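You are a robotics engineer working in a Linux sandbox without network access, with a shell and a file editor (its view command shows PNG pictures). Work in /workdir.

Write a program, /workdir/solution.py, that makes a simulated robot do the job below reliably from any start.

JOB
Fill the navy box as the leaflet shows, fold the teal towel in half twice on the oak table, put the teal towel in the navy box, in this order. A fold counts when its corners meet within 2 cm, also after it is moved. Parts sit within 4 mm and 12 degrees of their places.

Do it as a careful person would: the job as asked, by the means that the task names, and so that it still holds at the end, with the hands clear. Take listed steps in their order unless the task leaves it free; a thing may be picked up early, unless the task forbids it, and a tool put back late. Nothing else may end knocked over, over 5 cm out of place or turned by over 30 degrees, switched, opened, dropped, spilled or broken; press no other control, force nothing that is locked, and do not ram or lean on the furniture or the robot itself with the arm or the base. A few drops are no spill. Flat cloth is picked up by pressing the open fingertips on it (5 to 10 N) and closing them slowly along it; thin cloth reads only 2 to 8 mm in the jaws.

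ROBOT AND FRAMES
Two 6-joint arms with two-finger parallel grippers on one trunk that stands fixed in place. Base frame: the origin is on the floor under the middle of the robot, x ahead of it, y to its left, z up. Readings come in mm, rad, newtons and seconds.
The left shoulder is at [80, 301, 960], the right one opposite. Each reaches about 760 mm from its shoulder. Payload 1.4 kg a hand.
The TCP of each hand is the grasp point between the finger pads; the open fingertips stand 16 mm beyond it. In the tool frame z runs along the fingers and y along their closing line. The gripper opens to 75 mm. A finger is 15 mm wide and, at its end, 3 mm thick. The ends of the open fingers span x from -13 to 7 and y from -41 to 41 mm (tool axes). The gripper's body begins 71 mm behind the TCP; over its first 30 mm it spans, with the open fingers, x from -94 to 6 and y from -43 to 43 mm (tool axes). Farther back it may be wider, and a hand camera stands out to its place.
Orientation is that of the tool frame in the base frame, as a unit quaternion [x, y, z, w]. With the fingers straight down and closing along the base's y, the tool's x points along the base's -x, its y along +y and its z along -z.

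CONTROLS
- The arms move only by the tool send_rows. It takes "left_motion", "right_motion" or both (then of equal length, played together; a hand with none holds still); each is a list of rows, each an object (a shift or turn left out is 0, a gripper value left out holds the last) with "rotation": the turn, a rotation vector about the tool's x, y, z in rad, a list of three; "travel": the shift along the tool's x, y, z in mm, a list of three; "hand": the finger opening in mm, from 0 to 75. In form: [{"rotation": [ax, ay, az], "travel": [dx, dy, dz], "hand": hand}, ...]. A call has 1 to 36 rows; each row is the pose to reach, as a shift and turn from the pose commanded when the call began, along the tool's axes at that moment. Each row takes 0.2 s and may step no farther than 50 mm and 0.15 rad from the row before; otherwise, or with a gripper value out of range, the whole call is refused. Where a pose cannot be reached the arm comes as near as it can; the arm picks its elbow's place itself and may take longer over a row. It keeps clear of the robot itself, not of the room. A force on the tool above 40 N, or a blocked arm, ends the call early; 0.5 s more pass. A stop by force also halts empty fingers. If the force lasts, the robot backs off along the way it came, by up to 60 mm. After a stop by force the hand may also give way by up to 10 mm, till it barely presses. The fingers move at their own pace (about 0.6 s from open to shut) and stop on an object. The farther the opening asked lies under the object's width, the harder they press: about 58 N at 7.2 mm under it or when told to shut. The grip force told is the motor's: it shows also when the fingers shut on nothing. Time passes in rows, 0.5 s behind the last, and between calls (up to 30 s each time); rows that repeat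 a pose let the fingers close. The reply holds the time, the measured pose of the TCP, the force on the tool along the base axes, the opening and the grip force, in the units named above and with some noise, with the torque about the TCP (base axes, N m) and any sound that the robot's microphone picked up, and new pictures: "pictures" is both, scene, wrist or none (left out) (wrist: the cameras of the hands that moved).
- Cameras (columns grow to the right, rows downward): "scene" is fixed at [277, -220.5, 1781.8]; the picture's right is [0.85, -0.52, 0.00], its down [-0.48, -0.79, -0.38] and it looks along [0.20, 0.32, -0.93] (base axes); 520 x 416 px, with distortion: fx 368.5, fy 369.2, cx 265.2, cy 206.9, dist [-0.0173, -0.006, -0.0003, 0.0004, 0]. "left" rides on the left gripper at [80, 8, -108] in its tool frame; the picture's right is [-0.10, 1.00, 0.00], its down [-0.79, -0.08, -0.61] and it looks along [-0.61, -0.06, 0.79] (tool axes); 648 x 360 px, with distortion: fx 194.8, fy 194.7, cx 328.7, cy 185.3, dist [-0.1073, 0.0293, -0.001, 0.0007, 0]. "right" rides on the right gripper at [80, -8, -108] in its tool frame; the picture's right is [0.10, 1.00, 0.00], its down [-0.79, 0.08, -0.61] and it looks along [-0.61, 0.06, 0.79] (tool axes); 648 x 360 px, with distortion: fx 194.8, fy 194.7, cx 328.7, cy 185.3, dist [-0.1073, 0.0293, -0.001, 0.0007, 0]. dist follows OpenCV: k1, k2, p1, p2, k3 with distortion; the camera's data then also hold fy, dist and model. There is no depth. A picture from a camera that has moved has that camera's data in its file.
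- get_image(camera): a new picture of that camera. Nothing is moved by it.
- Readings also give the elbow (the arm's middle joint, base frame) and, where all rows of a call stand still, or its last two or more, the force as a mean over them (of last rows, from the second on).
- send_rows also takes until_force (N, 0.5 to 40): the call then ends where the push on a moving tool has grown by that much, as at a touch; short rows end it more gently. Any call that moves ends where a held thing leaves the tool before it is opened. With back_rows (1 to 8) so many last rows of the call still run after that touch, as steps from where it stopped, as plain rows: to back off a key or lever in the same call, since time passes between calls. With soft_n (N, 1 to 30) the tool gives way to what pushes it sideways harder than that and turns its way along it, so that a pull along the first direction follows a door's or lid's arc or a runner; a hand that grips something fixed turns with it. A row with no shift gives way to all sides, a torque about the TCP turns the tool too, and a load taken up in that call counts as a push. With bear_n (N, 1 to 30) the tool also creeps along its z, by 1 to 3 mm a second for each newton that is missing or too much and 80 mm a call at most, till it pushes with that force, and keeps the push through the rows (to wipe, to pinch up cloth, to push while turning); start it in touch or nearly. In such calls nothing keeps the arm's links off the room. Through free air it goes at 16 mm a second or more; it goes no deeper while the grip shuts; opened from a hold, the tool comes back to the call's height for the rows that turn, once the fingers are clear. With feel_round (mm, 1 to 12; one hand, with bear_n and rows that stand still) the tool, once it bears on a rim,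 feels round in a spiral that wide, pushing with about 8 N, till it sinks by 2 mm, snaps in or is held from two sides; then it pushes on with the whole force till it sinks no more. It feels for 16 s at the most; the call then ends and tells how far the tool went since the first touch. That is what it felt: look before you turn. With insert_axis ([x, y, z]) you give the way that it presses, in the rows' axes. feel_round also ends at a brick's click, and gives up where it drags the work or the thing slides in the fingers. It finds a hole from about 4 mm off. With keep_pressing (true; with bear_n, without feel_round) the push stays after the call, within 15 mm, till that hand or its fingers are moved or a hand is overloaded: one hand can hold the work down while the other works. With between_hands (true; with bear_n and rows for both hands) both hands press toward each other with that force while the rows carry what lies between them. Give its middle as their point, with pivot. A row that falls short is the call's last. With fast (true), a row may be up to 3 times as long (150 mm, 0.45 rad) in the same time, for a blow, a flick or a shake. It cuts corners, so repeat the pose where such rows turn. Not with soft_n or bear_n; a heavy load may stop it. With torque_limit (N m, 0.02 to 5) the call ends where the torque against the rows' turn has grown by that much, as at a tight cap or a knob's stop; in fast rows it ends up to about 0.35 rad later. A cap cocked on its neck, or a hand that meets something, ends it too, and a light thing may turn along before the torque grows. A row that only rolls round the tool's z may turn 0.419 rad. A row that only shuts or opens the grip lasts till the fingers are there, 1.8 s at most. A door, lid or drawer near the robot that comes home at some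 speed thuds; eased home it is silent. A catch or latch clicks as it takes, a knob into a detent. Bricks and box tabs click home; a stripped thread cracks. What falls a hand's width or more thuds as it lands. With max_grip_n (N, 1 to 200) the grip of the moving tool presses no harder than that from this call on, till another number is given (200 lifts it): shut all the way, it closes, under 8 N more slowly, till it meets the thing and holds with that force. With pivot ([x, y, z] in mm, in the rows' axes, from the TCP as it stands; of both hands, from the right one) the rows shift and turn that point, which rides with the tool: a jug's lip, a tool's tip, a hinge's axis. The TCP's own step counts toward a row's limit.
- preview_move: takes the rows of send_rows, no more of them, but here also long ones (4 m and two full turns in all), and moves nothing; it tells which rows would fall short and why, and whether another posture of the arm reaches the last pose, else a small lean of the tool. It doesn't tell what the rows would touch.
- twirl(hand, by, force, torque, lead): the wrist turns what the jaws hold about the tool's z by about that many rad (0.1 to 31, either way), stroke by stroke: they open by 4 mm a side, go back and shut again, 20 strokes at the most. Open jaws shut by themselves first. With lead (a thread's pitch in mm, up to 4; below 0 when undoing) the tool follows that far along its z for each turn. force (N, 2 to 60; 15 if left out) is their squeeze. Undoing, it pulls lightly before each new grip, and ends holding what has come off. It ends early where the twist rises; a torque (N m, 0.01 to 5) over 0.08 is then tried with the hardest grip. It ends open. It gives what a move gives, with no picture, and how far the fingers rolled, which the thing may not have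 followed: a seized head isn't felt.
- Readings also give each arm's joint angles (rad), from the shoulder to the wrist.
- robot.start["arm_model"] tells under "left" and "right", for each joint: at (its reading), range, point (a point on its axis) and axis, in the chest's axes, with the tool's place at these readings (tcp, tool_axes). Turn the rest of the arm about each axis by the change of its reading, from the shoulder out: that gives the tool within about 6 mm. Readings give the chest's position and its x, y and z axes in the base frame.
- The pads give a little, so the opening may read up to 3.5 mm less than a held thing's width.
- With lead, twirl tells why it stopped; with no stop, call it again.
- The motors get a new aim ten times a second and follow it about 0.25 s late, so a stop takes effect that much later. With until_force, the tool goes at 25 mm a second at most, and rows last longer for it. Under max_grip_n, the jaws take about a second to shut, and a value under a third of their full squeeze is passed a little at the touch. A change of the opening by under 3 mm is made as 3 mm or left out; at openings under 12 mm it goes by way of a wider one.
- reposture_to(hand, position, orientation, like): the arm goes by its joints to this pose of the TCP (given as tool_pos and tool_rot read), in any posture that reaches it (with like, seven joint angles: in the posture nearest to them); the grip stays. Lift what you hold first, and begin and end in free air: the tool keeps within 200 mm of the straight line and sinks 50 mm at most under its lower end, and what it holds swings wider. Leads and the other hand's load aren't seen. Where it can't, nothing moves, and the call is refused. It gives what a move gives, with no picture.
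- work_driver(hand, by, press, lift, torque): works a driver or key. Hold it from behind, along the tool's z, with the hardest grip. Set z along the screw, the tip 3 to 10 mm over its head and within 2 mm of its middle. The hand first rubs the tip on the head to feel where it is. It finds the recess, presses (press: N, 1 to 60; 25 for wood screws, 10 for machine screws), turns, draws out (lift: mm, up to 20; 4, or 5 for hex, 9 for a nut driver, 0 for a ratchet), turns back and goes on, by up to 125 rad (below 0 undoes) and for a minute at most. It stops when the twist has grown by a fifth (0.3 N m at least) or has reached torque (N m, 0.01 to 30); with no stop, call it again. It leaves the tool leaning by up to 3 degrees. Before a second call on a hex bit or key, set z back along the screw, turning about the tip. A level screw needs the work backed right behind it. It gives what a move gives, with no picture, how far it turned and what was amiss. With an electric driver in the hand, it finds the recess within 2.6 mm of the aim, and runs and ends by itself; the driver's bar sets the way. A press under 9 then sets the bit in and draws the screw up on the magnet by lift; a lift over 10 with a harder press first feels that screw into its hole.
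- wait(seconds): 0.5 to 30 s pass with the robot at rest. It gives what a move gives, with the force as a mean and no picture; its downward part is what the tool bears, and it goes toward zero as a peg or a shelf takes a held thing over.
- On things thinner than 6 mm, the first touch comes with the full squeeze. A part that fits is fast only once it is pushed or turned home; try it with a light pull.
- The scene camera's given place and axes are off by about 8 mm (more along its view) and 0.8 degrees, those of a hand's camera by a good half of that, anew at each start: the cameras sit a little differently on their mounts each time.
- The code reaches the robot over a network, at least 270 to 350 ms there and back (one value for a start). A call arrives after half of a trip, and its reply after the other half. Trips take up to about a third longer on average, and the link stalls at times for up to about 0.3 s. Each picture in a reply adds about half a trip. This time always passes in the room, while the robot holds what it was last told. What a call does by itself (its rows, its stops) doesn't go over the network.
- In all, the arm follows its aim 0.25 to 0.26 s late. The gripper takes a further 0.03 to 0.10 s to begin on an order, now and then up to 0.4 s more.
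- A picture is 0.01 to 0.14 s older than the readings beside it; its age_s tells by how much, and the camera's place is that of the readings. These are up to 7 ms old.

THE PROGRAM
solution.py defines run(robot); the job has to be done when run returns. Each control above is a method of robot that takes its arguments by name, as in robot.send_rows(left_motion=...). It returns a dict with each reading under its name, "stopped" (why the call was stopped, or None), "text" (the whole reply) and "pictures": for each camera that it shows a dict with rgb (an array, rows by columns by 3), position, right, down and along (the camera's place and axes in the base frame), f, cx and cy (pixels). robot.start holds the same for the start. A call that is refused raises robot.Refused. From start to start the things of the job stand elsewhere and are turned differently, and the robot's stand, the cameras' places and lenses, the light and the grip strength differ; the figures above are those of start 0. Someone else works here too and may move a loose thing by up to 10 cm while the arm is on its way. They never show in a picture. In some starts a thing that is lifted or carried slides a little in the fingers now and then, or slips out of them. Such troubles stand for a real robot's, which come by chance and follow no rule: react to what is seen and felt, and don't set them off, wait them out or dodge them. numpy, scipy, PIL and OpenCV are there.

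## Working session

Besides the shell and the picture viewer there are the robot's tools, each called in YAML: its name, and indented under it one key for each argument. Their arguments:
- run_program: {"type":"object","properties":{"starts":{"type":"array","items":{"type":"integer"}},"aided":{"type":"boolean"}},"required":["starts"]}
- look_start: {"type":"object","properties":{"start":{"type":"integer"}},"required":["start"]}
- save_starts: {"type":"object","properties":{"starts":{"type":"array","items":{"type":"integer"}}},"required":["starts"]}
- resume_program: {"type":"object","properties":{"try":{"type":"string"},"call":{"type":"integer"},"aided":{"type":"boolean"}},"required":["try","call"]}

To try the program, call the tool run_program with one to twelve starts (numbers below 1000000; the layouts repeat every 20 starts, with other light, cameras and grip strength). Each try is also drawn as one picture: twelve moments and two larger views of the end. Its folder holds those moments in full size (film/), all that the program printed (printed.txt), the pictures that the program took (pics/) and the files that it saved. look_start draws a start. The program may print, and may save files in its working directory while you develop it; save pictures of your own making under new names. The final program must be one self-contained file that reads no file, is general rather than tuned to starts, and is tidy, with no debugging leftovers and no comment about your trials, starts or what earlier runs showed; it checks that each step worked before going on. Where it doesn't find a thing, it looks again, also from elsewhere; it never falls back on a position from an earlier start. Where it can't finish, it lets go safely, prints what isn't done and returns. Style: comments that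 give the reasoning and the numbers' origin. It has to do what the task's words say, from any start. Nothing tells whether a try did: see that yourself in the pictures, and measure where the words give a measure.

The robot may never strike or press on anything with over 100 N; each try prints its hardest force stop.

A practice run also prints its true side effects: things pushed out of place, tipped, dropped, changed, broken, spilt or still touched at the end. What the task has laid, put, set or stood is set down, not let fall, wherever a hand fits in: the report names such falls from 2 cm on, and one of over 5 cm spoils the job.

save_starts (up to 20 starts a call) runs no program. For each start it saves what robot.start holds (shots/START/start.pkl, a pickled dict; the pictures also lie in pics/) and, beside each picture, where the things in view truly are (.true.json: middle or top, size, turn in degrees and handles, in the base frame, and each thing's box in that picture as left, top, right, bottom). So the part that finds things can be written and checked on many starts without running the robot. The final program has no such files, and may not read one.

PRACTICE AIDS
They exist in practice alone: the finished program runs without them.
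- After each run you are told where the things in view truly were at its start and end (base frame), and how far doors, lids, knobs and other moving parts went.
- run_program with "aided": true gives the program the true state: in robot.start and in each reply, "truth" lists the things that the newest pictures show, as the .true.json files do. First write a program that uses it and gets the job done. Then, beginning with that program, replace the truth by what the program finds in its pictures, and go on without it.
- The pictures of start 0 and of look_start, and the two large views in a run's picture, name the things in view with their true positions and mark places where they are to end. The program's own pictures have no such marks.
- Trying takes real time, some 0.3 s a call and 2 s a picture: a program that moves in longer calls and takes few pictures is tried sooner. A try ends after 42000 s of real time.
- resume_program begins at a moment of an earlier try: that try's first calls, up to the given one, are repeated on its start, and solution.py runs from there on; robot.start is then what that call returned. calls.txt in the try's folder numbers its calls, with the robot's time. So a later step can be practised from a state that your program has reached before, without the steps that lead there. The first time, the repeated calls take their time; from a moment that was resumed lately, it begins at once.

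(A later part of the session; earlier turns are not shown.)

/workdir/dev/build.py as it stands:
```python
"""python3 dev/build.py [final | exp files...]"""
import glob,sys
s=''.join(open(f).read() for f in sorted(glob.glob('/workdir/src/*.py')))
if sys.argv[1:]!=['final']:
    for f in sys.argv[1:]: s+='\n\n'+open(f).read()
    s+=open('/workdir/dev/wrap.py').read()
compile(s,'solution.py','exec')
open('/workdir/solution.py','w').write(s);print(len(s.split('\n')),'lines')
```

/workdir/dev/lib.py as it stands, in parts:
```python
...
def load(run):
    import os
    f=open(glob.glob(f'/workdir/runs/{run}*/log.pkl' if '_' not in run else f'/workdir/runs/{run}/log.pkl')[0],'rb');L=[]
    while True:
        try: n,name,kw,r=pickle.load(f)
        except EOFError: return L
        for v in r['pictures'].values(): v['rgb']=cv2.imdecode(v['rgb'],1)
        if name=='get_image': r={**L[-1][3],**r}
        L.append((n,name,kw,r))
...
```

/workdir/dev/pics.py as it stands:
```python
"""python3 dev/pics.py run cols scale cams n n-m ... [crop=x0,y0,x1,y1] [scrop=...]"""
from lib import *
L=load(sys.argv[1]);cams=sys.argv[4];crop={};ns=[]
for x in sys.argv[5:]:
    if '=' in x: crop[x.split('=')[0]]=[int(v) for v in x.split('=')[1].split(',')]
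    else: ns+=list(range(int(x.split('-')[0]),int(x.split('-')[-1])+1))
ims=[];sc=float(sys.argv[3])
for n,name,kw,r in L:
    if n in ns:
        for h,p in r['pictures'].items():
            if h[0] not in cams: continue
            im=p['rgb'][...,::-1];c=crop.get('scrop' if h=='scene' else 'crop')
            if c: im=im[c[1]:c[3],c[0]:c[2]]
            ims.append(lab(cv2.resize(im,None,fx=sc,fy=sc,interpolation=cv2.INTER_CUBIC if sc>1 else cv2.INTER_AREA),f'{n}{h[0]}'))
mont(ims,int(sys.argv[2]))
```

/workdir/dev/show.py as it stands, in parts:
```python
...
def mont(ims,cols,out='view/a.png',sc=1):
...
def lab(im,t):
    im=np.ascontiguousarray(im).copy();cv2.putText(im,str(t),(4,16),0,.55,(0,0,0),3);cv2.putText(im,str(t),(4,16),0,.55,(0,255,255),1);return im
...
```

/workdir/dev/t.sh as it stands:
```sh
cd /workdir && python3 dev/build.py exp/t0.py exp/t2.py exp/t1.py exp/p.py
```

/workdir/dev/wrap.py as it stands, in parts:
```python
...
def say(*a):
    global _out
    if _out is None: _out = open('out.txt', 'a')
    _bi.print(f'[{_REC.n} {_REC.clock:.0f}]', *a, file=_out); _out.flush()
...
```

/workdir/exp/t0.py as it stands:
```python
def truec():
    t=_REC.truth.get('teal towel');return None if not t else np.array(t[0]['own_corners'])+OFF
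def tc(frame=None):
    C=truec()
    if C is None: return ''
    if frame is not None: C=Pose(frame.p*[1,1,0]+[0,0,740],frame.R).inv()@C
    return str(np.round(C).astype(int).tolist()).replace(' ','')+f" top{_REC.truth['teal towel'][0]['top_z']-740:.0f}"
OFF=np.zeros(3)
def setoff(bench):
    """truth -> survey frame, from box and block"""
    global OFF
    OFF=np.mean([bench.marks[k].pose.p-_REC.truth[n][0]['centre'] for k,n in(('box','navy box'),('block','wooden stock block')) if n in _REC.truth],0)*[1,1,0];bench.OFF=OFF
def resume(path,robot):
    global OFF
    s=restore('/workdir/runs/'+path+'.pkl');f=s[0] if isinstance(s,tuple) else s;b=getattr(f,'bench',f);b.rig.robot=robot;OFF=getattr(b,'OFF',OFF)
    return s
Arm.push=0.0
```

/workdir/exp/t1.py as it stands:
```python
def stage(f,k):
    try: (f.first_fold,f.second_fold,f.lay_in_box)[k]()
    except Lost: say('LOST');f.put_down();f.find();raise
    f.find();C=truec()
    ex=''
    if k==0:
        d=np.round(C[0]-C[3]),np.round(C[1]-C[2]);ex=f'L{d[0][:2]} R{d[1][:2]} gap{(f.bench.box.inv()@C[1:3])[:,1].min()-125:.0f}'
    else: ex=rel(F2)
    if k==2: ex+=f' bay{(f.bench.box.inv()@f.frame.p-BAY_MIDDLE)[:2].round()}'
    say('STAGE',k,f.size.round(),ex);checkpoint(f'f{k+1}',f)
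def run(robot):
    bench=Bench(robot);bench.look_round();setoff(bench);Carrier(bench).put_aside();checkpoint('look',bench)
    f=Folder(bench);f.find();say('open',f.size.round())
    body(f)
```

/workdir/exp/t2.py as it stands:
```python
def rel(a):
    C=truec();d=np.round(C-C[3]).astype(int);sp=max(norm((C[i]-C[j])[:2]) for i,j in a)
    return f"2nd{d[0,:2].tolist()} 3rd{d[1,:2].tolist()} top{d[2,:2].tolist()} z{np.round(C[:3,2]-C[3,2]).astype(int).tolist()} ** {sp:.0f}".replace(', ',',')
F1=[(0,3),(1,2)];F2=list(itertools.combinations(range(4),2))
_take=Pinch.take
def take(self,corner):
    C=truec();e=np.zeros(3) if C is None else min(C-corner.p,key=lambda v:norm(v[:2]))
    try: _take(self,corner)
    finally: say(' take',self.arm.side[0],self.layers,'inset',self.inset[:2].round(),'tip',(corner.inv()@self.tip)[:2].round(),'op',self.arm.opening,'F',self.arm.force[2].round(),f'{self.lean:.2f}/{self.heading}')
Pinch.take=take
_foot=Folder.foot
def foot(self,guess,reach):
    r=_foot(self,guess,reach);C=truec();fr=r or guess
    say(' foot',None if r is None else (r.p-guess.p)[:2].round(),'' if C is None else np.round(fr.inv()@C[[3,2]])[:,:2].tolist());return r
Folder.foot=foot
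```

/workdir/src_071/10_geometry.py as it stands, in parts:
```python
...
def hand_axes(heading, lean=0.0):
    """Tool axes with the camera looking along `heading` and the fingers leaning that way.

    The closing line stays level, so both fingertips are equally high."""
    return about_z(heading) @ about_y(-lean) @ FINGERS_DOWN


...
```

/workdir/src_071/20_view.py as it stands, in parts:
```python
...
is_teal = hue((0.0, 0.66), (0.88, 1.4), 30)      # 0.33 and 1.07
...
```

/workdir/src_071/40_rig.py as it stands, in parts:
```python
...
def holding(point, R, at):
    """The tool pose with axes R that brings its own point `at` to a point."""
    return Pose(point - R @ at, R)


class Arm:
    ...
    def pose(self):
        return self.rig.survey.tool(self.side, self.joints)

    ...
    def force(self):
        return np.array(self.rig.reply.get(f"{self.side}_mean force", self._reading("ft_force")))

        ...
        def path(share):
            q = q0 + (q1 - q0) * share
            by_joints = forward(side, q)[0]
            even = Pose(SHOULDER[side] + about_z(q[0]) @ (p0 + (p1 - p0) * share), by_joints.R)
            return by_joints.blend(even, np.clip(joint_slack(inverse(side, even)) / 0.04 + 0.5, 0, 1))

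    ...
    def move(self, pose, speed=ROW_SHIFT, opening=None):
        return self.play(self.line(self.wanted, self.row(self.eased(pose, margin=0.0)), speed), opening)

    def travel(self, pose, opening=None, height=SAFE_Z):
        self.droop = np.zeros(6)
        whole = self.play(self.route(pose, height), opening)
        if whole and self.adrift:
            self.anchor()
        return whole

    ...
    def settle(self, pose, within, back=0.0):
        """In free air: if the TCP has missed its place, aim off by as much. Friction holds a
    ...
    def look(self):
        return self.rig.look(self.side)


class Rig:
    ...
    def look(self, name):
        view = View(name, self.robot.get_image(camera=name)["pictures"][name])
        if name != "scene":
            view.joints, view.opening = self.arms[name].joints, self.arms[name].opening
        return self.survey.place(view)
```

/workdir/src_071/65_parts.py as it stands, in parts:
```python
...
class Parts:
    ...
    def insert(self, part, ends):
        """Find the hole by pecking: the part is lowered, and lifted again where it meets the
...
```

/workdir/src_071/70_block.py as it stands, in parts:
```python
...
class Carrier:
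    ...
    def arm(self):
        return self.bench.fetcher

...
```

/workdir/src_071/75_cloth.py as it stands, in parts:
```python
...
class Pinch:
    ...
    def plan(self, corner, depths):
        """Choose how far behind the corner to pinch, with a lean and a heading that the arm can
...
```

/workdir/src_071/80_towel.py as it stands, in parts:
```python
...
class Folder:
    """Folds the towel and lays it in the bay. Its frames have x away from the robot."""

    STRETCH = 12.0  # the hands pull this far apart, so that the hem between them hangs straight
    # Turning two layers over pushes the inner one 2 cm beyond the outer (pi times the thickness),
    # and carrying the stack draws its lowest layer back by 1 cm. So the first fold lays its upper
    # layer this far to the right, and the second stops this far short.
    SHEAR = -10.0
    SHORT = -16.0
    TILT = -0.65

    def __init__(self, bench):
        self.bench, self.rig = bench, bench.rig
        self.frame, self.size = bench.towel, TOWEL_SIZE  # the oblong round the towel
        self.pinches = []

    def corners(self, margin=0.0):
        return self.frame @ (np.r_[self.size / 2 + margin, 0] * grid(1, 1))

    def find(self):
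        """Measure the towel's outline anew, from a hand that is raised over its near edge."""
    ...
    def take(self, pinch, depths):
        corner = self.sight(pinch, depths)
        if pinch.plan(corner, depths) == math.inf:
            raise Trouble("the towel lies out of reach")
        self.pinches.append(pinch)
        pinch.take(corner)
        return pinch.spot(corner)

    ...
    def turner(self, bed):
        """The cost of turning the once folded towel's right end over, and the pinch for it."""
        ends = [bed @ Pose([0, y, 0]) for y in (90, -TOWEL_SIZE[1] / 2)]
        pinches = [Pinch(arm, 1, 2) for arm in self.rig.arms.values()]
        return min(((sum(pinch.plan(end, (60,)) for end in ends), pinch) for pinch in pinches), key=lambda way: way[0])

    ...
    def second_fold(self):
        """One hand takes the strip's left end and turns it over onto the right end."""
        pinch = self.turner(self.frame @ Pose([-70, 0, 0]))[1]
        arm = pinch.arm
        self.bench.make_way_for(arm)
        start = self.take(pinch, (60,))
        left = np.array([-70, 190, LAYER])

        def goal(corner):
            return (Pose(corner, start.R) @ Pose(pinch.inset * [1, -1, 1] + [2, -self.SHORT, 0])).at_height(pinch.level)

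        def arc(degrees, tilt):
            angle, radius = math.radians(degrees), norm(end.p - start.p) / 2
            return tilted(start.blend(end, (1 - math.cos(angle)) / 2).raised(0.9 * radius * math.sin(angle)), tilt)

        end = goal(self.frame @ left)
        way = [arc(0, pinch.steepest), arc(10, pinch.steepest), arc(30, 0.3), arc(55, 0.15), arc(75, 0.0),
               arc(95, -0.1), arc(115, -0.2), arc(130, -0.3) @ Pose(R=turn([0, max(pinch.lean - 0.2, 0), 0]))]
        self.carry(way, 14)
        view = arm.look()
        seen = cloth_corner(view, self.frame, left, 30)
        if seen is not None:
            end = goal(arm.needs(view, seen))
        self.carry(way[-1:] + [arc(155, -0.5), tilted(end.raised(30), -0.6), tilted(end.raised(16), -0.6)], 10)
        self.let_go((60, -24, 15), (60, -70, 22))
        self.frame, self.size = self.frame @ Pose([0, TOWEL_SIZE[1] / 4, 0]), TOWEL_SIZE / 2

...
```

View /workdir/view/a.png

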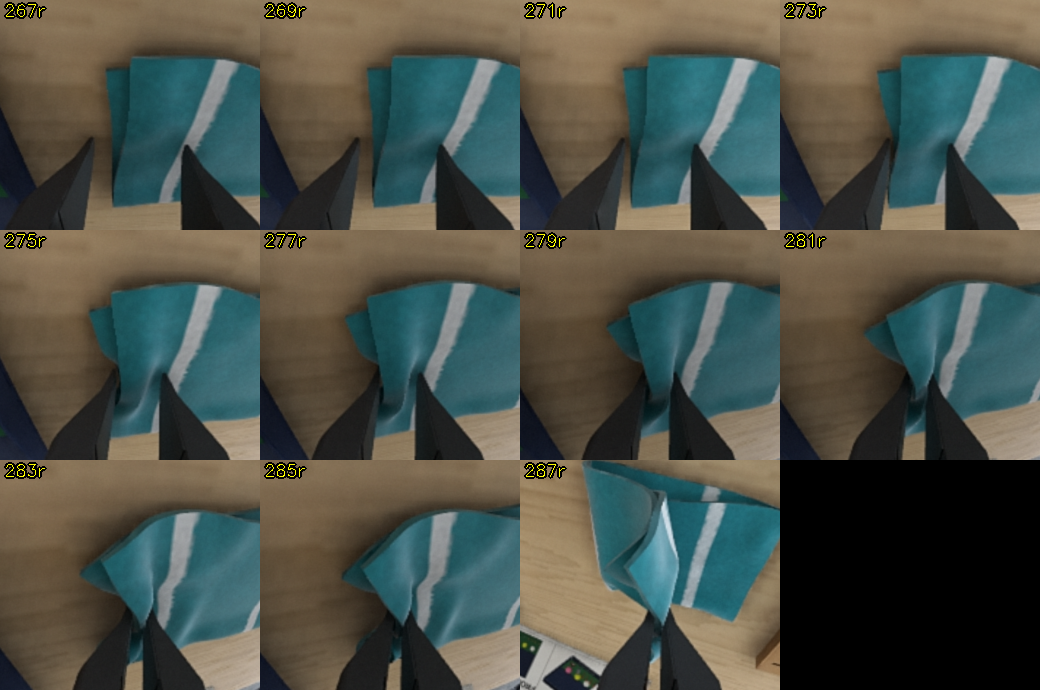

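```bash
cd /workdir; grep -n "def hand_axes" -A8 src/10_geometry.py; grep -n "^FINGERTIP" src/*.py; cat > exp/p.py <<'E'
def run(robot):
    f=resume('071_start7/ck_t2',robot);arm=f.rig.right;arm.look();C=truec();b=C[3]*[1,1,0]+[0,0,740];say(rel(F2))
    R=hand_axes(0,0.1)
    at=lambda x,y,z:holding(b+[x,y,z],R,np.array([6,-3.,16]))
    arm.travel(at(25,40,50),0);arm.settle(at(25,40,50),1.5,9)
    def show(): arm.look();say(np.round(arm.pose@[6,-3,16]-b),arm.force.round(),rel(F2),np.round(truec()[3]-C[3])[:2])
    for p in ((25,40,2),(25,20,2),(25,10,2),(25,0,2),(25,25,2),(25,-8,2),(25,25,2),(25,25,60)):
        arm.move(at(*p),6);show()
E
sh dev/t.sh
```

```text
86:def hand_axes(heading, lean=0.0):
87-    """Tool axes with the camera looking along `heading` and the fingers leaning that way.
88-
89-    The closing line stays level, so both fingertips are equally high."""
90-    return about_z(heading) @ about_y(-lean) @ FINGERS_DOWN
91-
92-
93-# ---------------------------------------------------------------- kinematics
94-
src/25_things.py:71:FINGERTIP = np.array([0.0, 0.0, 16.0])
2451 lines
```

resume_program:
  try: "071_start7"
  call: 272
  aided: true

```text
start 7: the program ran to its end; ended at 582 s after 19 calls; force stops 0; side effects: none; picture: runs/074_start7/film.png
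truly, at the start (base frame, mm): white gift ball middle [679.0, 74.0, 761.0], turned -90.0 degrees; yellow gift ball middle [656.0, -32.0, 761.0], turned 56.0 degrees; pink gift ball middle [439.0, 84.0, 761.0], turned -15.0 degrees; orange golf tee middle [280.0, -72.0, 781.0], turned -88.0 degrees; orange golf tee middle [315.0, -70.0, 781.0], turned -88.0 degrees; orange golf tee middle [351.0, -68.0, 781.0], turned -88.0 degrees; orange golf tee middle [387.0, -67.0, 781.0], turned -88.0 degrees; silver pitch repairer middle [435.0, -65.0, 782.0], turned -88.0 degrees; red ball marker middle [485.0, -63.0, 766.0], turned -88.0 degrees; teal towel middle [435.0, -338.0, 743.0], its own corners [[302.0, -132.0, 743.0], [282.0, -512.0, 743.0], [559.0, -538.0, 743.0], [580.0, -158.0, 745.0]], 100% lying open; oak table top [590.0, -350.0, 740.0], turned -90.0 degrees; navy box top [511.0, -685.0, 746.0], turned -90.0 degrees; wooden stock block middle [384.0, -30.0, 751.0], turned -88.0 degrees
truly, at the end (base frame, mm): white gift ball middle [377.0, -610.0, 777.0], turned 108.0 degrees; yellow gift ball middle [377.0, -685.0, 777.0], turned 62.0 degrees; pink gift ball middle [377.0, -760.0, 777.0], turned -83.0 degrees; orange golf tee middle [318.0, -675.0, 781.0], turned -161.0 degrees; orange golf tee middle [319.0, -645.0, 781.0], turned 176.0 degrees; orange golf tee middle [319.0, -614.0, 781.0], turned 178.0 degrees; orange golf tee middle [317.0, -582.0, 781.0], turned -175.0 degrees; silver pitch repairer middle [318.0, -717.0, 782.0], turned 90.0 degrees; red ball marker middle [318.0, -773.0, 766.0], turned -90.0 degrees; teal towel middle [369.0, -217.0, 754.0], its own corners [[298.0, -132.0, 748.0], [311.0, -116.0, 760.0], [312.0, -137.0,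 764.0], [299.0, -141.0, 743.0]], 27% lying open; oak table top [590.0, -350.0, 740.0], turned -90.0 degrees; navy box top [511.0, -685.0, 746.0], turned -90.0 degrees; wooden stock block middle [383.0, 18.0, 751.0], turned -87.0 degrees
```

```bash
cd /workdir && cat > dev/o.sh <<'E'
cat /workdir/runs/$1*/out.txt | grep -v checkpoint | sed 's/  */ /g;s/\. /,/g;s/\.\]/]/g;s/^\[\([0-9]*\) [0-9]*\]/\1/'
E
sh dev/o.sh 074; python3 dev/pics.py 074 4 1 right 274-299 crop=190,20,450,250
```

```text
273 2nd[0,9] 3rd[11,29] top[14,5] z[5,13,23] ** 31
277 [25,40,1] [ 2,0,-1] 2nd[0,9] 3rd[11,29] top[14,5] z[5,13,23] ** 31 [0,0]
279 [26,20,1] [ 1,1,-0] 2nd[0,8] 3rd[12,20] top[14,5] z[3,14,30] ** 23 [ 0,-2]
281 [27,11,3] [ 0,-0,1] 2nd[0,8] 3rd[14,7] top[13,2] z[5,24,31] ** 16 [ 0,-2]
283 [28,2,3] [ 1,2,-0] 2nd[-1,8] 3rd[13,3] top[13,-1] z[5,25,31] ** 17 [ 1,-8]
285 [27,26,2] [-0,-1,-2] 2nd[-1,9] 3rd[13,22] top[13,5] z[5,25,22] ** 26 [ 0,-4]
287 [26,-7,2] [ 1,2,-0] 2nd[-1,8] 3rd[13,3] top[15,-3] z[5,25,23] ** 19 [ -1,-16]
289 [27,25,2] [-0,-1,0] 2nd[-1,9] 3rd[12,25] top[13,4] z[5,17,21] ** 28 [ -1,-12]
291 [27,25,60] [-0,1,-1] 2nd[-1,9] 3rd[12,25] top[13,4] z[5,17,21] ** 28 [ -1,-12]
291 real 53
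```

View /workdir/view/a.png

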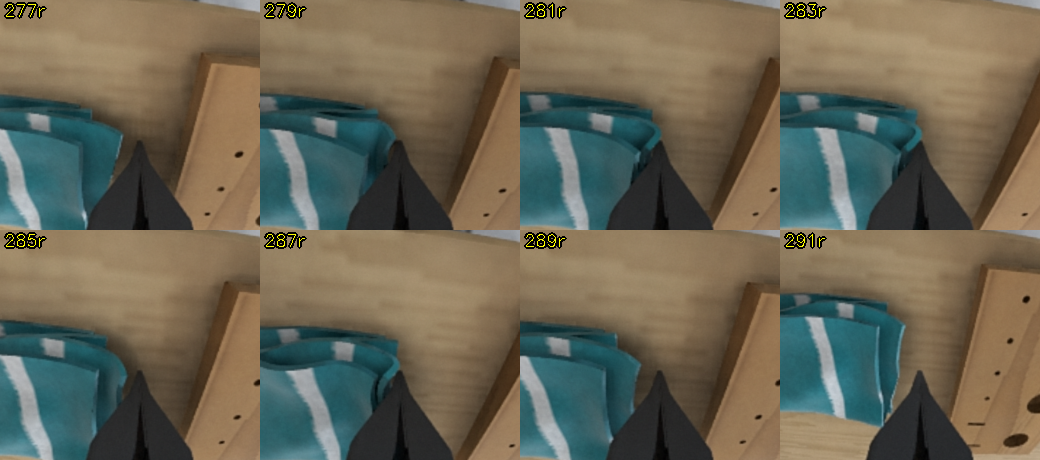

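```bash
cd /workdir; python3 - <<'E'
import sys;sys.path.insert(0,'dev')
s=open('src/80_towel.py').read()
s=s.replace("pinch.plan(end, (60,))","pinch.plan(end, (self.DEPTH,))").replace("self.take(pinch, (60,))","self.take(pinch, (self.DEPTH,))").replace("    TILT = -0.65\n","    TILT = -0.65\n    DEPTH = 60.0\n    AHEAD = 2.0\n").replace("[2, -self.SHORT, 0]","[self.AHEAD, -self.SHORT, 0]")
open('src/80_towel.py','w').write(s)
E
cat > exp/p.py <<'E'
def run(robot):
    import os;k=int(os.getcwd().split('runs/')[1][:3])-75
    f=resume('071_start7/ck_t1',robot);robot.get_image(camera='right')
    Folder.DEPTH=(40,25)[k];stage(f,1)
E
sh dev/t.sh
```

```text
2449 lines
```

resume_program:
  try: "071_start7"
  call: 259
  aided: true

```text
start 7: the program ran to its end; ended at 561 s after 14 calls; force stops 0; side effects: none; picture: runs/075_start7/film.png
truly, at the start (base frame, mm): white gift ball middle [679.0, 74.0, 761.0], turned -90.0 degrees; yellow gift ball middle [656.0, -32.0, 761.0], turned 56.0 degrees; pink gift ball middle [439.0, 84.0, 761.0], turned -15.0 degrees; orange golf tee middle [280.0, -72.0, 781.0], turned -88.0 degrees; orange golf tee middle [315.0, -70.0, 781.0], turned -88.0 degrees; orange golf tee middle [351.0, -68.0, 781.0], turned -88.0 degrees; orange golf tee middle [387.0, -67.0, 781.0], turned -88.0 degrees; silver pitch repairer middle [435.0, -65.0, 782.0], turned -88.0 degrees; red ball marker middle [485.0, -63.0, 766.0], turned -88.0 degrees; teal towel middle [435.0, -338.0, 743.0], its own corners [[302.0, -132.0, 743.0], [282.0, -512.0, 743.0], [559.0, -538.0, 743.0], [580.0, -158.0, 745.0]], 100% lying open; oak table top [590.0, -350.0, 740.0], turned -90.0 degrees; navy box top [511.0, -685.0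, 746.0], turned -90.0 degrees; wooden stock block middle [384.0, -30.0, 751.0], turned -88.0 degrees
truly, at the end (base frame, mm): white gift ball middle [377.0, -610.0, 777.0], turned 108.0 degrees; yellow gift ball middle [377.0, -685.0, 777.0], turned 62.0 degrees; pink gift ball middle [377.0, -760.0, 777.0], turned -83.0 degrees; orange golf tee middle [318.0, -675.0, 781.0], turned -161.0 degrees; orange golf tee middle [319.0, -645.0, 781.0], turned 176.0 degrees; orange golf tee middle [319.0, -614.0, 781.0], turned 178.0 degrees; orange golf tee middle [317.0, -582.0, 781.0], turned -175.0 degrees; silver pitch repairer middle [318.0, -717.0, 782.0], turned 90.0 degrees; red ball marker middle [318.0, -773.0, 766.0], turned -90.0 degrees; teal towel middle [366.0, -208.0, 753.0], its own corners [[298.0, -117.0, 749.0], [297.0, -120.0, 762.0], [304.0, -124.0, 770.0], [298.0, -125.0, 743.0]], 28% lying open; oak table top [590.0, -350.0, 740.0], turned -90.0 degrees; navy box top [511.0, -685.0, 746.0], turned -90.0 degrees; wooden stock block middle [383.0, 18.0, 751.0], turned -87.0 degrees
```

resume_program:
  try: "071_start7"
  call: 259
  aided: true

```text
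start 7: the program ran to its end; ended at 562 s after 15 calls; force stops 0; side effects: none; picture: runs/076_start7/film.png
truly, at the start (base frame, mm): white gift ball middle [679.0, 74.0, 761.0], turned -90.0 degrees; yellow gift ball middle [656.0, -32.0, 761.0], turned 56.0 degrees; pink gift ball middle [439.0, 84.0, 761.0], turned -15.0 degrees; orange golf tee middle [280.0, -72.0, 781.0], turned -88.0 degrees; orange golf tee middle [315.0, -70.0, 781.0], turned -88.0 degrees; orange golf tee middle [351.0, -68.0, 781.0], turned -88.0 degrees; orange golf tee middle [387.0, -67.0, 781.0], turned -88.0 degrees; silver pitch repairer middle [435.0, -65.0, 782.0], turned -88.0 degrees; red ball marker middle [485.0, -63.0, 766.0], turned -88.0 degrees; teal towel middle [435.0, -338.0, 743.0], its own corners [[302.0, -132.0, 743.0], [282.0, -512.0, 743.0], [559.0, -538.0, 743.0], [580.0, -158.0, 745.0]], 100% lying open; oak table top [590.0, -350.0, 740.0], turned -90.0 degrees; navy box top [511.0, -685.0, 746.0], turned -90.0 degrees; wooden stock block middle [384.0, -30.0, 751.0], turned -88.0 degrees
truly, at the end (base frame, mm): white gift ball middle [377.0, -610.0, 777.0], turned 108.0 degrees; yellow gift ball middle [377.0, -685.0, 777.0], turned 62.0 degrees; pink gift ball middle [377.0, -760.0, 777.0], turned -83.0 degrees; orange golf tee middle [318.0, -675.0, 781.0], turned -161.0 degrees; orange golf tee middle [319.0, -645.0, 781.0], turned 176.0 degrees; orange golf tee middle [319.0, -614.0, 781.0], turned 178.0 degrees; orange golf tee middle [317.0, -582.0, 781.0], turned -175.0 degrees; silver pitch repairer middle [318.0, -717.0, 782.0], turned 90.0 degrees; red ball marker middle [318.0, -773.0, 766.0], turned -90.0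 degrees; teal towel middle [359.0, -218.0, 754.0], its own corners [[295.0, -122.0, 749.0], [301.0, -123.0, 762.0], [307.0, -130.0, 766.0], [295.0, -132.0, 743.0]], 27% lying open; oak table top [590.0, -350.0, 740.0], turned -90.0 degrees; navy box top [511.0, -685.0, 746.0], turned -90.0 degrees; wooden stock block middle [383.0, 18.0, 751.0], turned -87.0 degrees
```

```bash
cd /workdir && sh dev/o.sh 075; sh dev/o.sh 076; cat > dev/two.py <<'E'
"""mid-flip picture and the next picture, per run"""
from lib import *
ims=[]
for d in sum((sorted(glob.glob(f"/workdir/runs/{r.replace('_','_start')}{'' if '_' in r else '*'}")) for r in sys.argv[1:]),[]):
    run=d.split('/')[-1];T=[l for l in open(d+'/out.txt') if ' 2 inset' in l]
    if not T: continue
    n0=int(T[-1][1:].split()[0])
    for k,x in enumerate([x for x in load(run) if x[0]>=n0 and x[1]=='get_image'][:2]):
        im=list(x[3]['pictures'].values())[0]['rgb']
        if k:
            m=ndimage.binary_opening(is_teal(im.astype(float)),np.ones((5,5)));lb=ndimage.label(m)[0];y,x0=np.argwhere(lb==np.bincount(lb[lb>0]).argmax()).mean(0).astype(int)
            im=cv2.resize(im[max(y-50,0):y+50,max(x0-55,0):x0+55],(170,150),interpolation=cv2.INTER_CUBIC)
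        else: im=cv2.resize(im[0:230,190:450],(170,150),interpolation=cv2.INTER_AREA)
        im=im[...,::-1].astype(np.float32);ims.append(lab(np.clip(im*125/im.mean(),0,255).astype(np.uint8),run.replace('start','') if not k else ''))
mont(ims,6)
E
python3 dev/two.py 075 076
```

```text
266 take r 2 inset [38,57] tip [45,43] op 6.7 F 7.0 0.20/0.0
273 STAGE 1 [138,188] 2nd[0,8] 3rd[-1,5] top[6,1] z[6,19,27] ** 9
273 real 88
267 take r 2 inset [23,57] tip [34,42] op 7.0 F 9.0 0.20/0.0
274 STAGE 1 [132,177] 2nd[0,10] 3rd[6,9] top[12,2] z[6,19,23] ** 14
274 real 127
```

View /workdir/view/a.png

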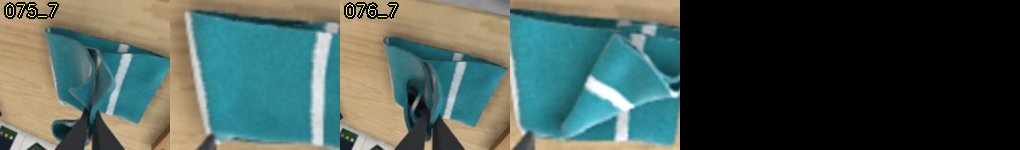

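```bash
cd /workdir; sed -i 's/DEPTH = 60.0/DEPTH = 45.0/;s/AHEAD = 2.0/AHEAD = 6.0/;s/SHORT = -16.0/SHORT = -14.0/' src/80_towel.py; cat > exp/p.py <<'E'
def body(f):
    for k in range(3): stage(f,k)
E
sh dev/t.sh; cat src/70_block.py src/90_run.py
```

```text
2447 lines


# ---------------------------------------------------------------- the block

class Carrier:
    """No arm reaches both the block and the box. So one arm carries the block to the open
    towel, where the other reaches it, and puts it back when it is empty."""

    OPENING = 44.0  # one finger in the middle cup, the other outside: 22 mm of wood between

    def __init__(self, bench):
        self.bench = bench
        self.home = None  # where the block stood before it was first taken

    @property
    def arm(self):
        return self.bench.fetcher

    def grasp(self, *places):
        """The lean needed to hold the block at all these places, and the tool's pose on it."""
        for lean in np.radians([0, 6, -6, 12, 18, 24]):
            grasp = holding(np.array([2.0 + 8 * lean, 59.0, 9.5]), hand_axes(0, lean), FINGERTIP)
            if all(self.arm.slack((place @ grasp).raised(lift)) > REACH_MARGIN + 0.03
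                   for place in places for lift in (0, 45)):
                return abs(lean), grasp
        return math.inf, None

    def effort(self, place):
        """How hard it is to empty the block at this place."""
        bench = self.bench
        costs = [part.axes(bench.filler, place, bench.box)[0] for part in PARTS[3:]]
        return sum(costs) / 2 if max(costs) == math.inf else sum(costs) / 2 + min(
            sum(ball_axes(arm, place @ cup)[0] for arm in (bench.filler, bench.fetcher)) for cup in BLOCK_CUPS[:2]) / 2

    def balls_in_way(self, goal):
        """The balls that the block would strike on its way, and one that fills its middle cup."""
        block = self.bench.block

        def in_way(ball):
            if within(block.inv() @ ball, 0, BLOCK_SIZE[:2]):
                return norm((ball - block @ BLOCK_CUPS[1])[:2]) < 16
            return any(box_distance(ball, block.blend(goal, share), -BLOCK_SIZE / 2, BLOCK_SIZE * [0.5, 0.5, 3])
                       < BALL_R + 6 for share in np.linspace(0.1, 1, 10))

        return [colour for colour, ball in self.bench.balls.items() if in_way(ball)]

    def station(self):
        """The best place for the block: well on the towel and clear of the box."""
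        bench = self.bench
        corners = BLOCK_SIZE * [[0.5, 0.5, 0], [0.5, -0.5, 0], [-0.5, 0.5, 0], [-0.5, -0.5, 0]]
        best = (math.inf, None)
        for swing in np.radians([0, -20, 20, -40, 40]):
            for x in (0, -25, 25, -50, -75, -95):
                for y in np.arange(-100, 101, 25):
                    place = Pose(bench.towel @ [x, y, LAYER], about_z(bench.box.yaw + swing))
                    cost = 0.3 * abs(swing) + 0.003 * abs(x + 25) + 0.5 * len(self.balls_in_way(place))
                    if cost < best[0] and np.abs(bench.box.inv() @ (place @ corners))[:, 1].min() > BOX_SIZE[1] / 2 + 30:
                        cost += self.grasp(bench.block, place)[0]
                        if cost < best[0]:
                            best = min(best, (cost + self.effort(place), place), key=lambda option: option[0])
        if best[1] is None:
            raise Trouble("no place for the block is within reach of both arms")
        return best[1]

    def held(self):
        return 19 < self.arm.opening < 30

    def carry(self, goal):
        """One go at carrying the block; wherever it ends, it is set down and let go."""
        bench, arm = self.bench, self.arm

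        def above(block):
            grasp = self.grasp(block, goal)[1]
            if grasp is None:
                raise Trouble("the block stands out of reach")
            return (block @ grasp).raised(45)

        _, here, hover = bench.visit(arm, "block", above, self.OPENING)
        if here is None:
            return
        self.home = self.home or bench.block
        taken = hover.raised(-45)
        arm.move(taken.raised(20), 14)
        arm.settle(taken.raised(20), 1.5, 9)
        if not arm.approach(taken, 5, 2.5):
            arm.move(taken.raised(45), 12)
            return
        arm.grip(0, max_grip_n=200)
        # It is carried just clear of the towel's edge, so that a slip does no harm.
        start, hold = bench.block, arm.pose.inv() @ here
        reached = start
        for share in (0, 0, 0.3, 0.65, 1):
            pose = start.blend(goal, share).at_height(TABLE_Z + 19) @ hold.inv()
            if not (self.held() and arm.move(pose, 22 if share else 7, 0)):
                break
            reached = start.blend(goal, share)
            arm.settle(pose, 3.0)
            hold = self.in_hand(hold)
        else:
            arm.move(goal.raised(7) @ hold.inv(), 6)
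            arm.settle(goal.raised(7) @ hold.inv(), 3.0)
        if self.held():
            # As the table takes the weight, the droop goes out of the arm. Wood on wood strikes
            # hard, so this is done at 12 mm a second.
            reached = bench.landmark("block", arm.pose @ hold).pose
            arm.droop = np.zeros(6)
            arm.play(arm.line(inverse(arm.side, arm.aim), arm.row(reached @ hold.inv()), 2.5), 0)
        arm.droop = np.zeros(6)
        arm.grip(self.OPENING)
        arm.move(arm.pose.raised(45), 12)
        bench.marks["block"] = bench.landmark("block", reached)
        for colour, ball in bench.balls.items():
            if within(start.inv() @ ball, 0, BLOCK_SIZE[:2]):
                bench.balls[colour] = bench.block @ (start.inv() @ ball)
        if bench.watch(arm, "block")[1] is None:
            bench.find_again("block")

    def in_hand(self, hold):
        """The block tips a little in the fingers; see how it now hangs from the tool."""
        view = self.arm.look()
        sighting = Landmark(block_edges, view.tool @ hold).spot(view, 6, 3)
        return view.tool.inv() @ view.pose @ sighting[0].inv() if sighting else hold

    def move_to(self, goal, close_enough):
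        for _ in range(7):
            in_way = self.balls_in_way(goal)
            if in_way:
                Balls(self.bench).stow(in_way[0])
                continue
            self.carry(goal)
            gap = self.bench.block.twist_to(goal)
            if norm(gap[3:5]) < close_enough and abs(gap[2]) < 0.12:
                return
        raise Trouble("the block could not be carried")

    def needed(self):
        return self.effort(self.bench.block) > 1.5

    def bring(self):
        self.move_to(self.station(), 15)

    def put_aside(self, bed):
        """Take the block off the towel, to its home or beyond: the hands need 5 cm between it
        and the towel's end, where that is to be folded."""
        bench = self.bench
        home = self.home or bench.block
        lack = TOWEL_SIZE[1] / 2 + 50 - (bed.inv() @ home @ (BLOCK_SIZE * grid(1, 1) / 2))[:, 1].min()
        places = [home.shifted(bed.R @ [x, share * max(lack, 0), 0]) for share in (1, 0.6, 0) for x in (0, -25, -50)]
        place = next((place for place in places if self.grasp(bench.block, place)[1]), home)
        if norm(place.p - bench.block.p) > 15:
            self.move_to(place, 15)

    def put_back(self):
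        if self.home is not None:
            self.move_to(self.home, 12)


# ---------------------------------------------------------------- the job

def steps(bench, carrier):
    """The steps in their order, each with the words for it."""
    def bring_block():
        if carrier.needed():
            carrier.bring()

    return ([("look round", bench.look_round), ("bring the block within reach", bring_block)]
            + [(f"box the {colour} ball", lambda colour=colour: Balls(bench).box(colour)) for colour in BALL_CUPS]
            + [(f"box {part.name}", lambda part=part: Parts(bench).box(part)) for part in PARTS]
            + [("clear the towel", lambda: carrier.put_aside(Folder(bench).bed())),
               ("fold the towel twice and lay it in the box", lambda: Folder(bench).finish())])


def run(robot):
    bench = Bench(robot)
    carrier = Carrier(bench)
    job = steps(bench, carrier)
    tidying = [(f"empty the {side} hand", arm.set_down) for side, arm in bench.rig.arms.items()]
    tidying += [("put the block back", carrier.put_back), ("draw the arms back", bench.park)]
    undone = []
    for k, (words, step) in enumerate(job + tidying):
        # The job's steps have their order, so none is begun after one that failed.
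        if undone and k < len(job):
            undone.append(words)
            continue
        try:
            step()
        except (Trouble, robot.Refused) as trouble:
            undone.append(f"{words} ({trouble})")
    print("Not done: " + "; ".join(undone) if undone else "Done.")
```

```bash
cd /workdir && sed -i 's/Carrier(bench).put_aside()/Carrier(bench).put_aside(Folder(bench).bed())/' exp/t1.py && sh dev/t.sh
```

```text
2447 lines
```

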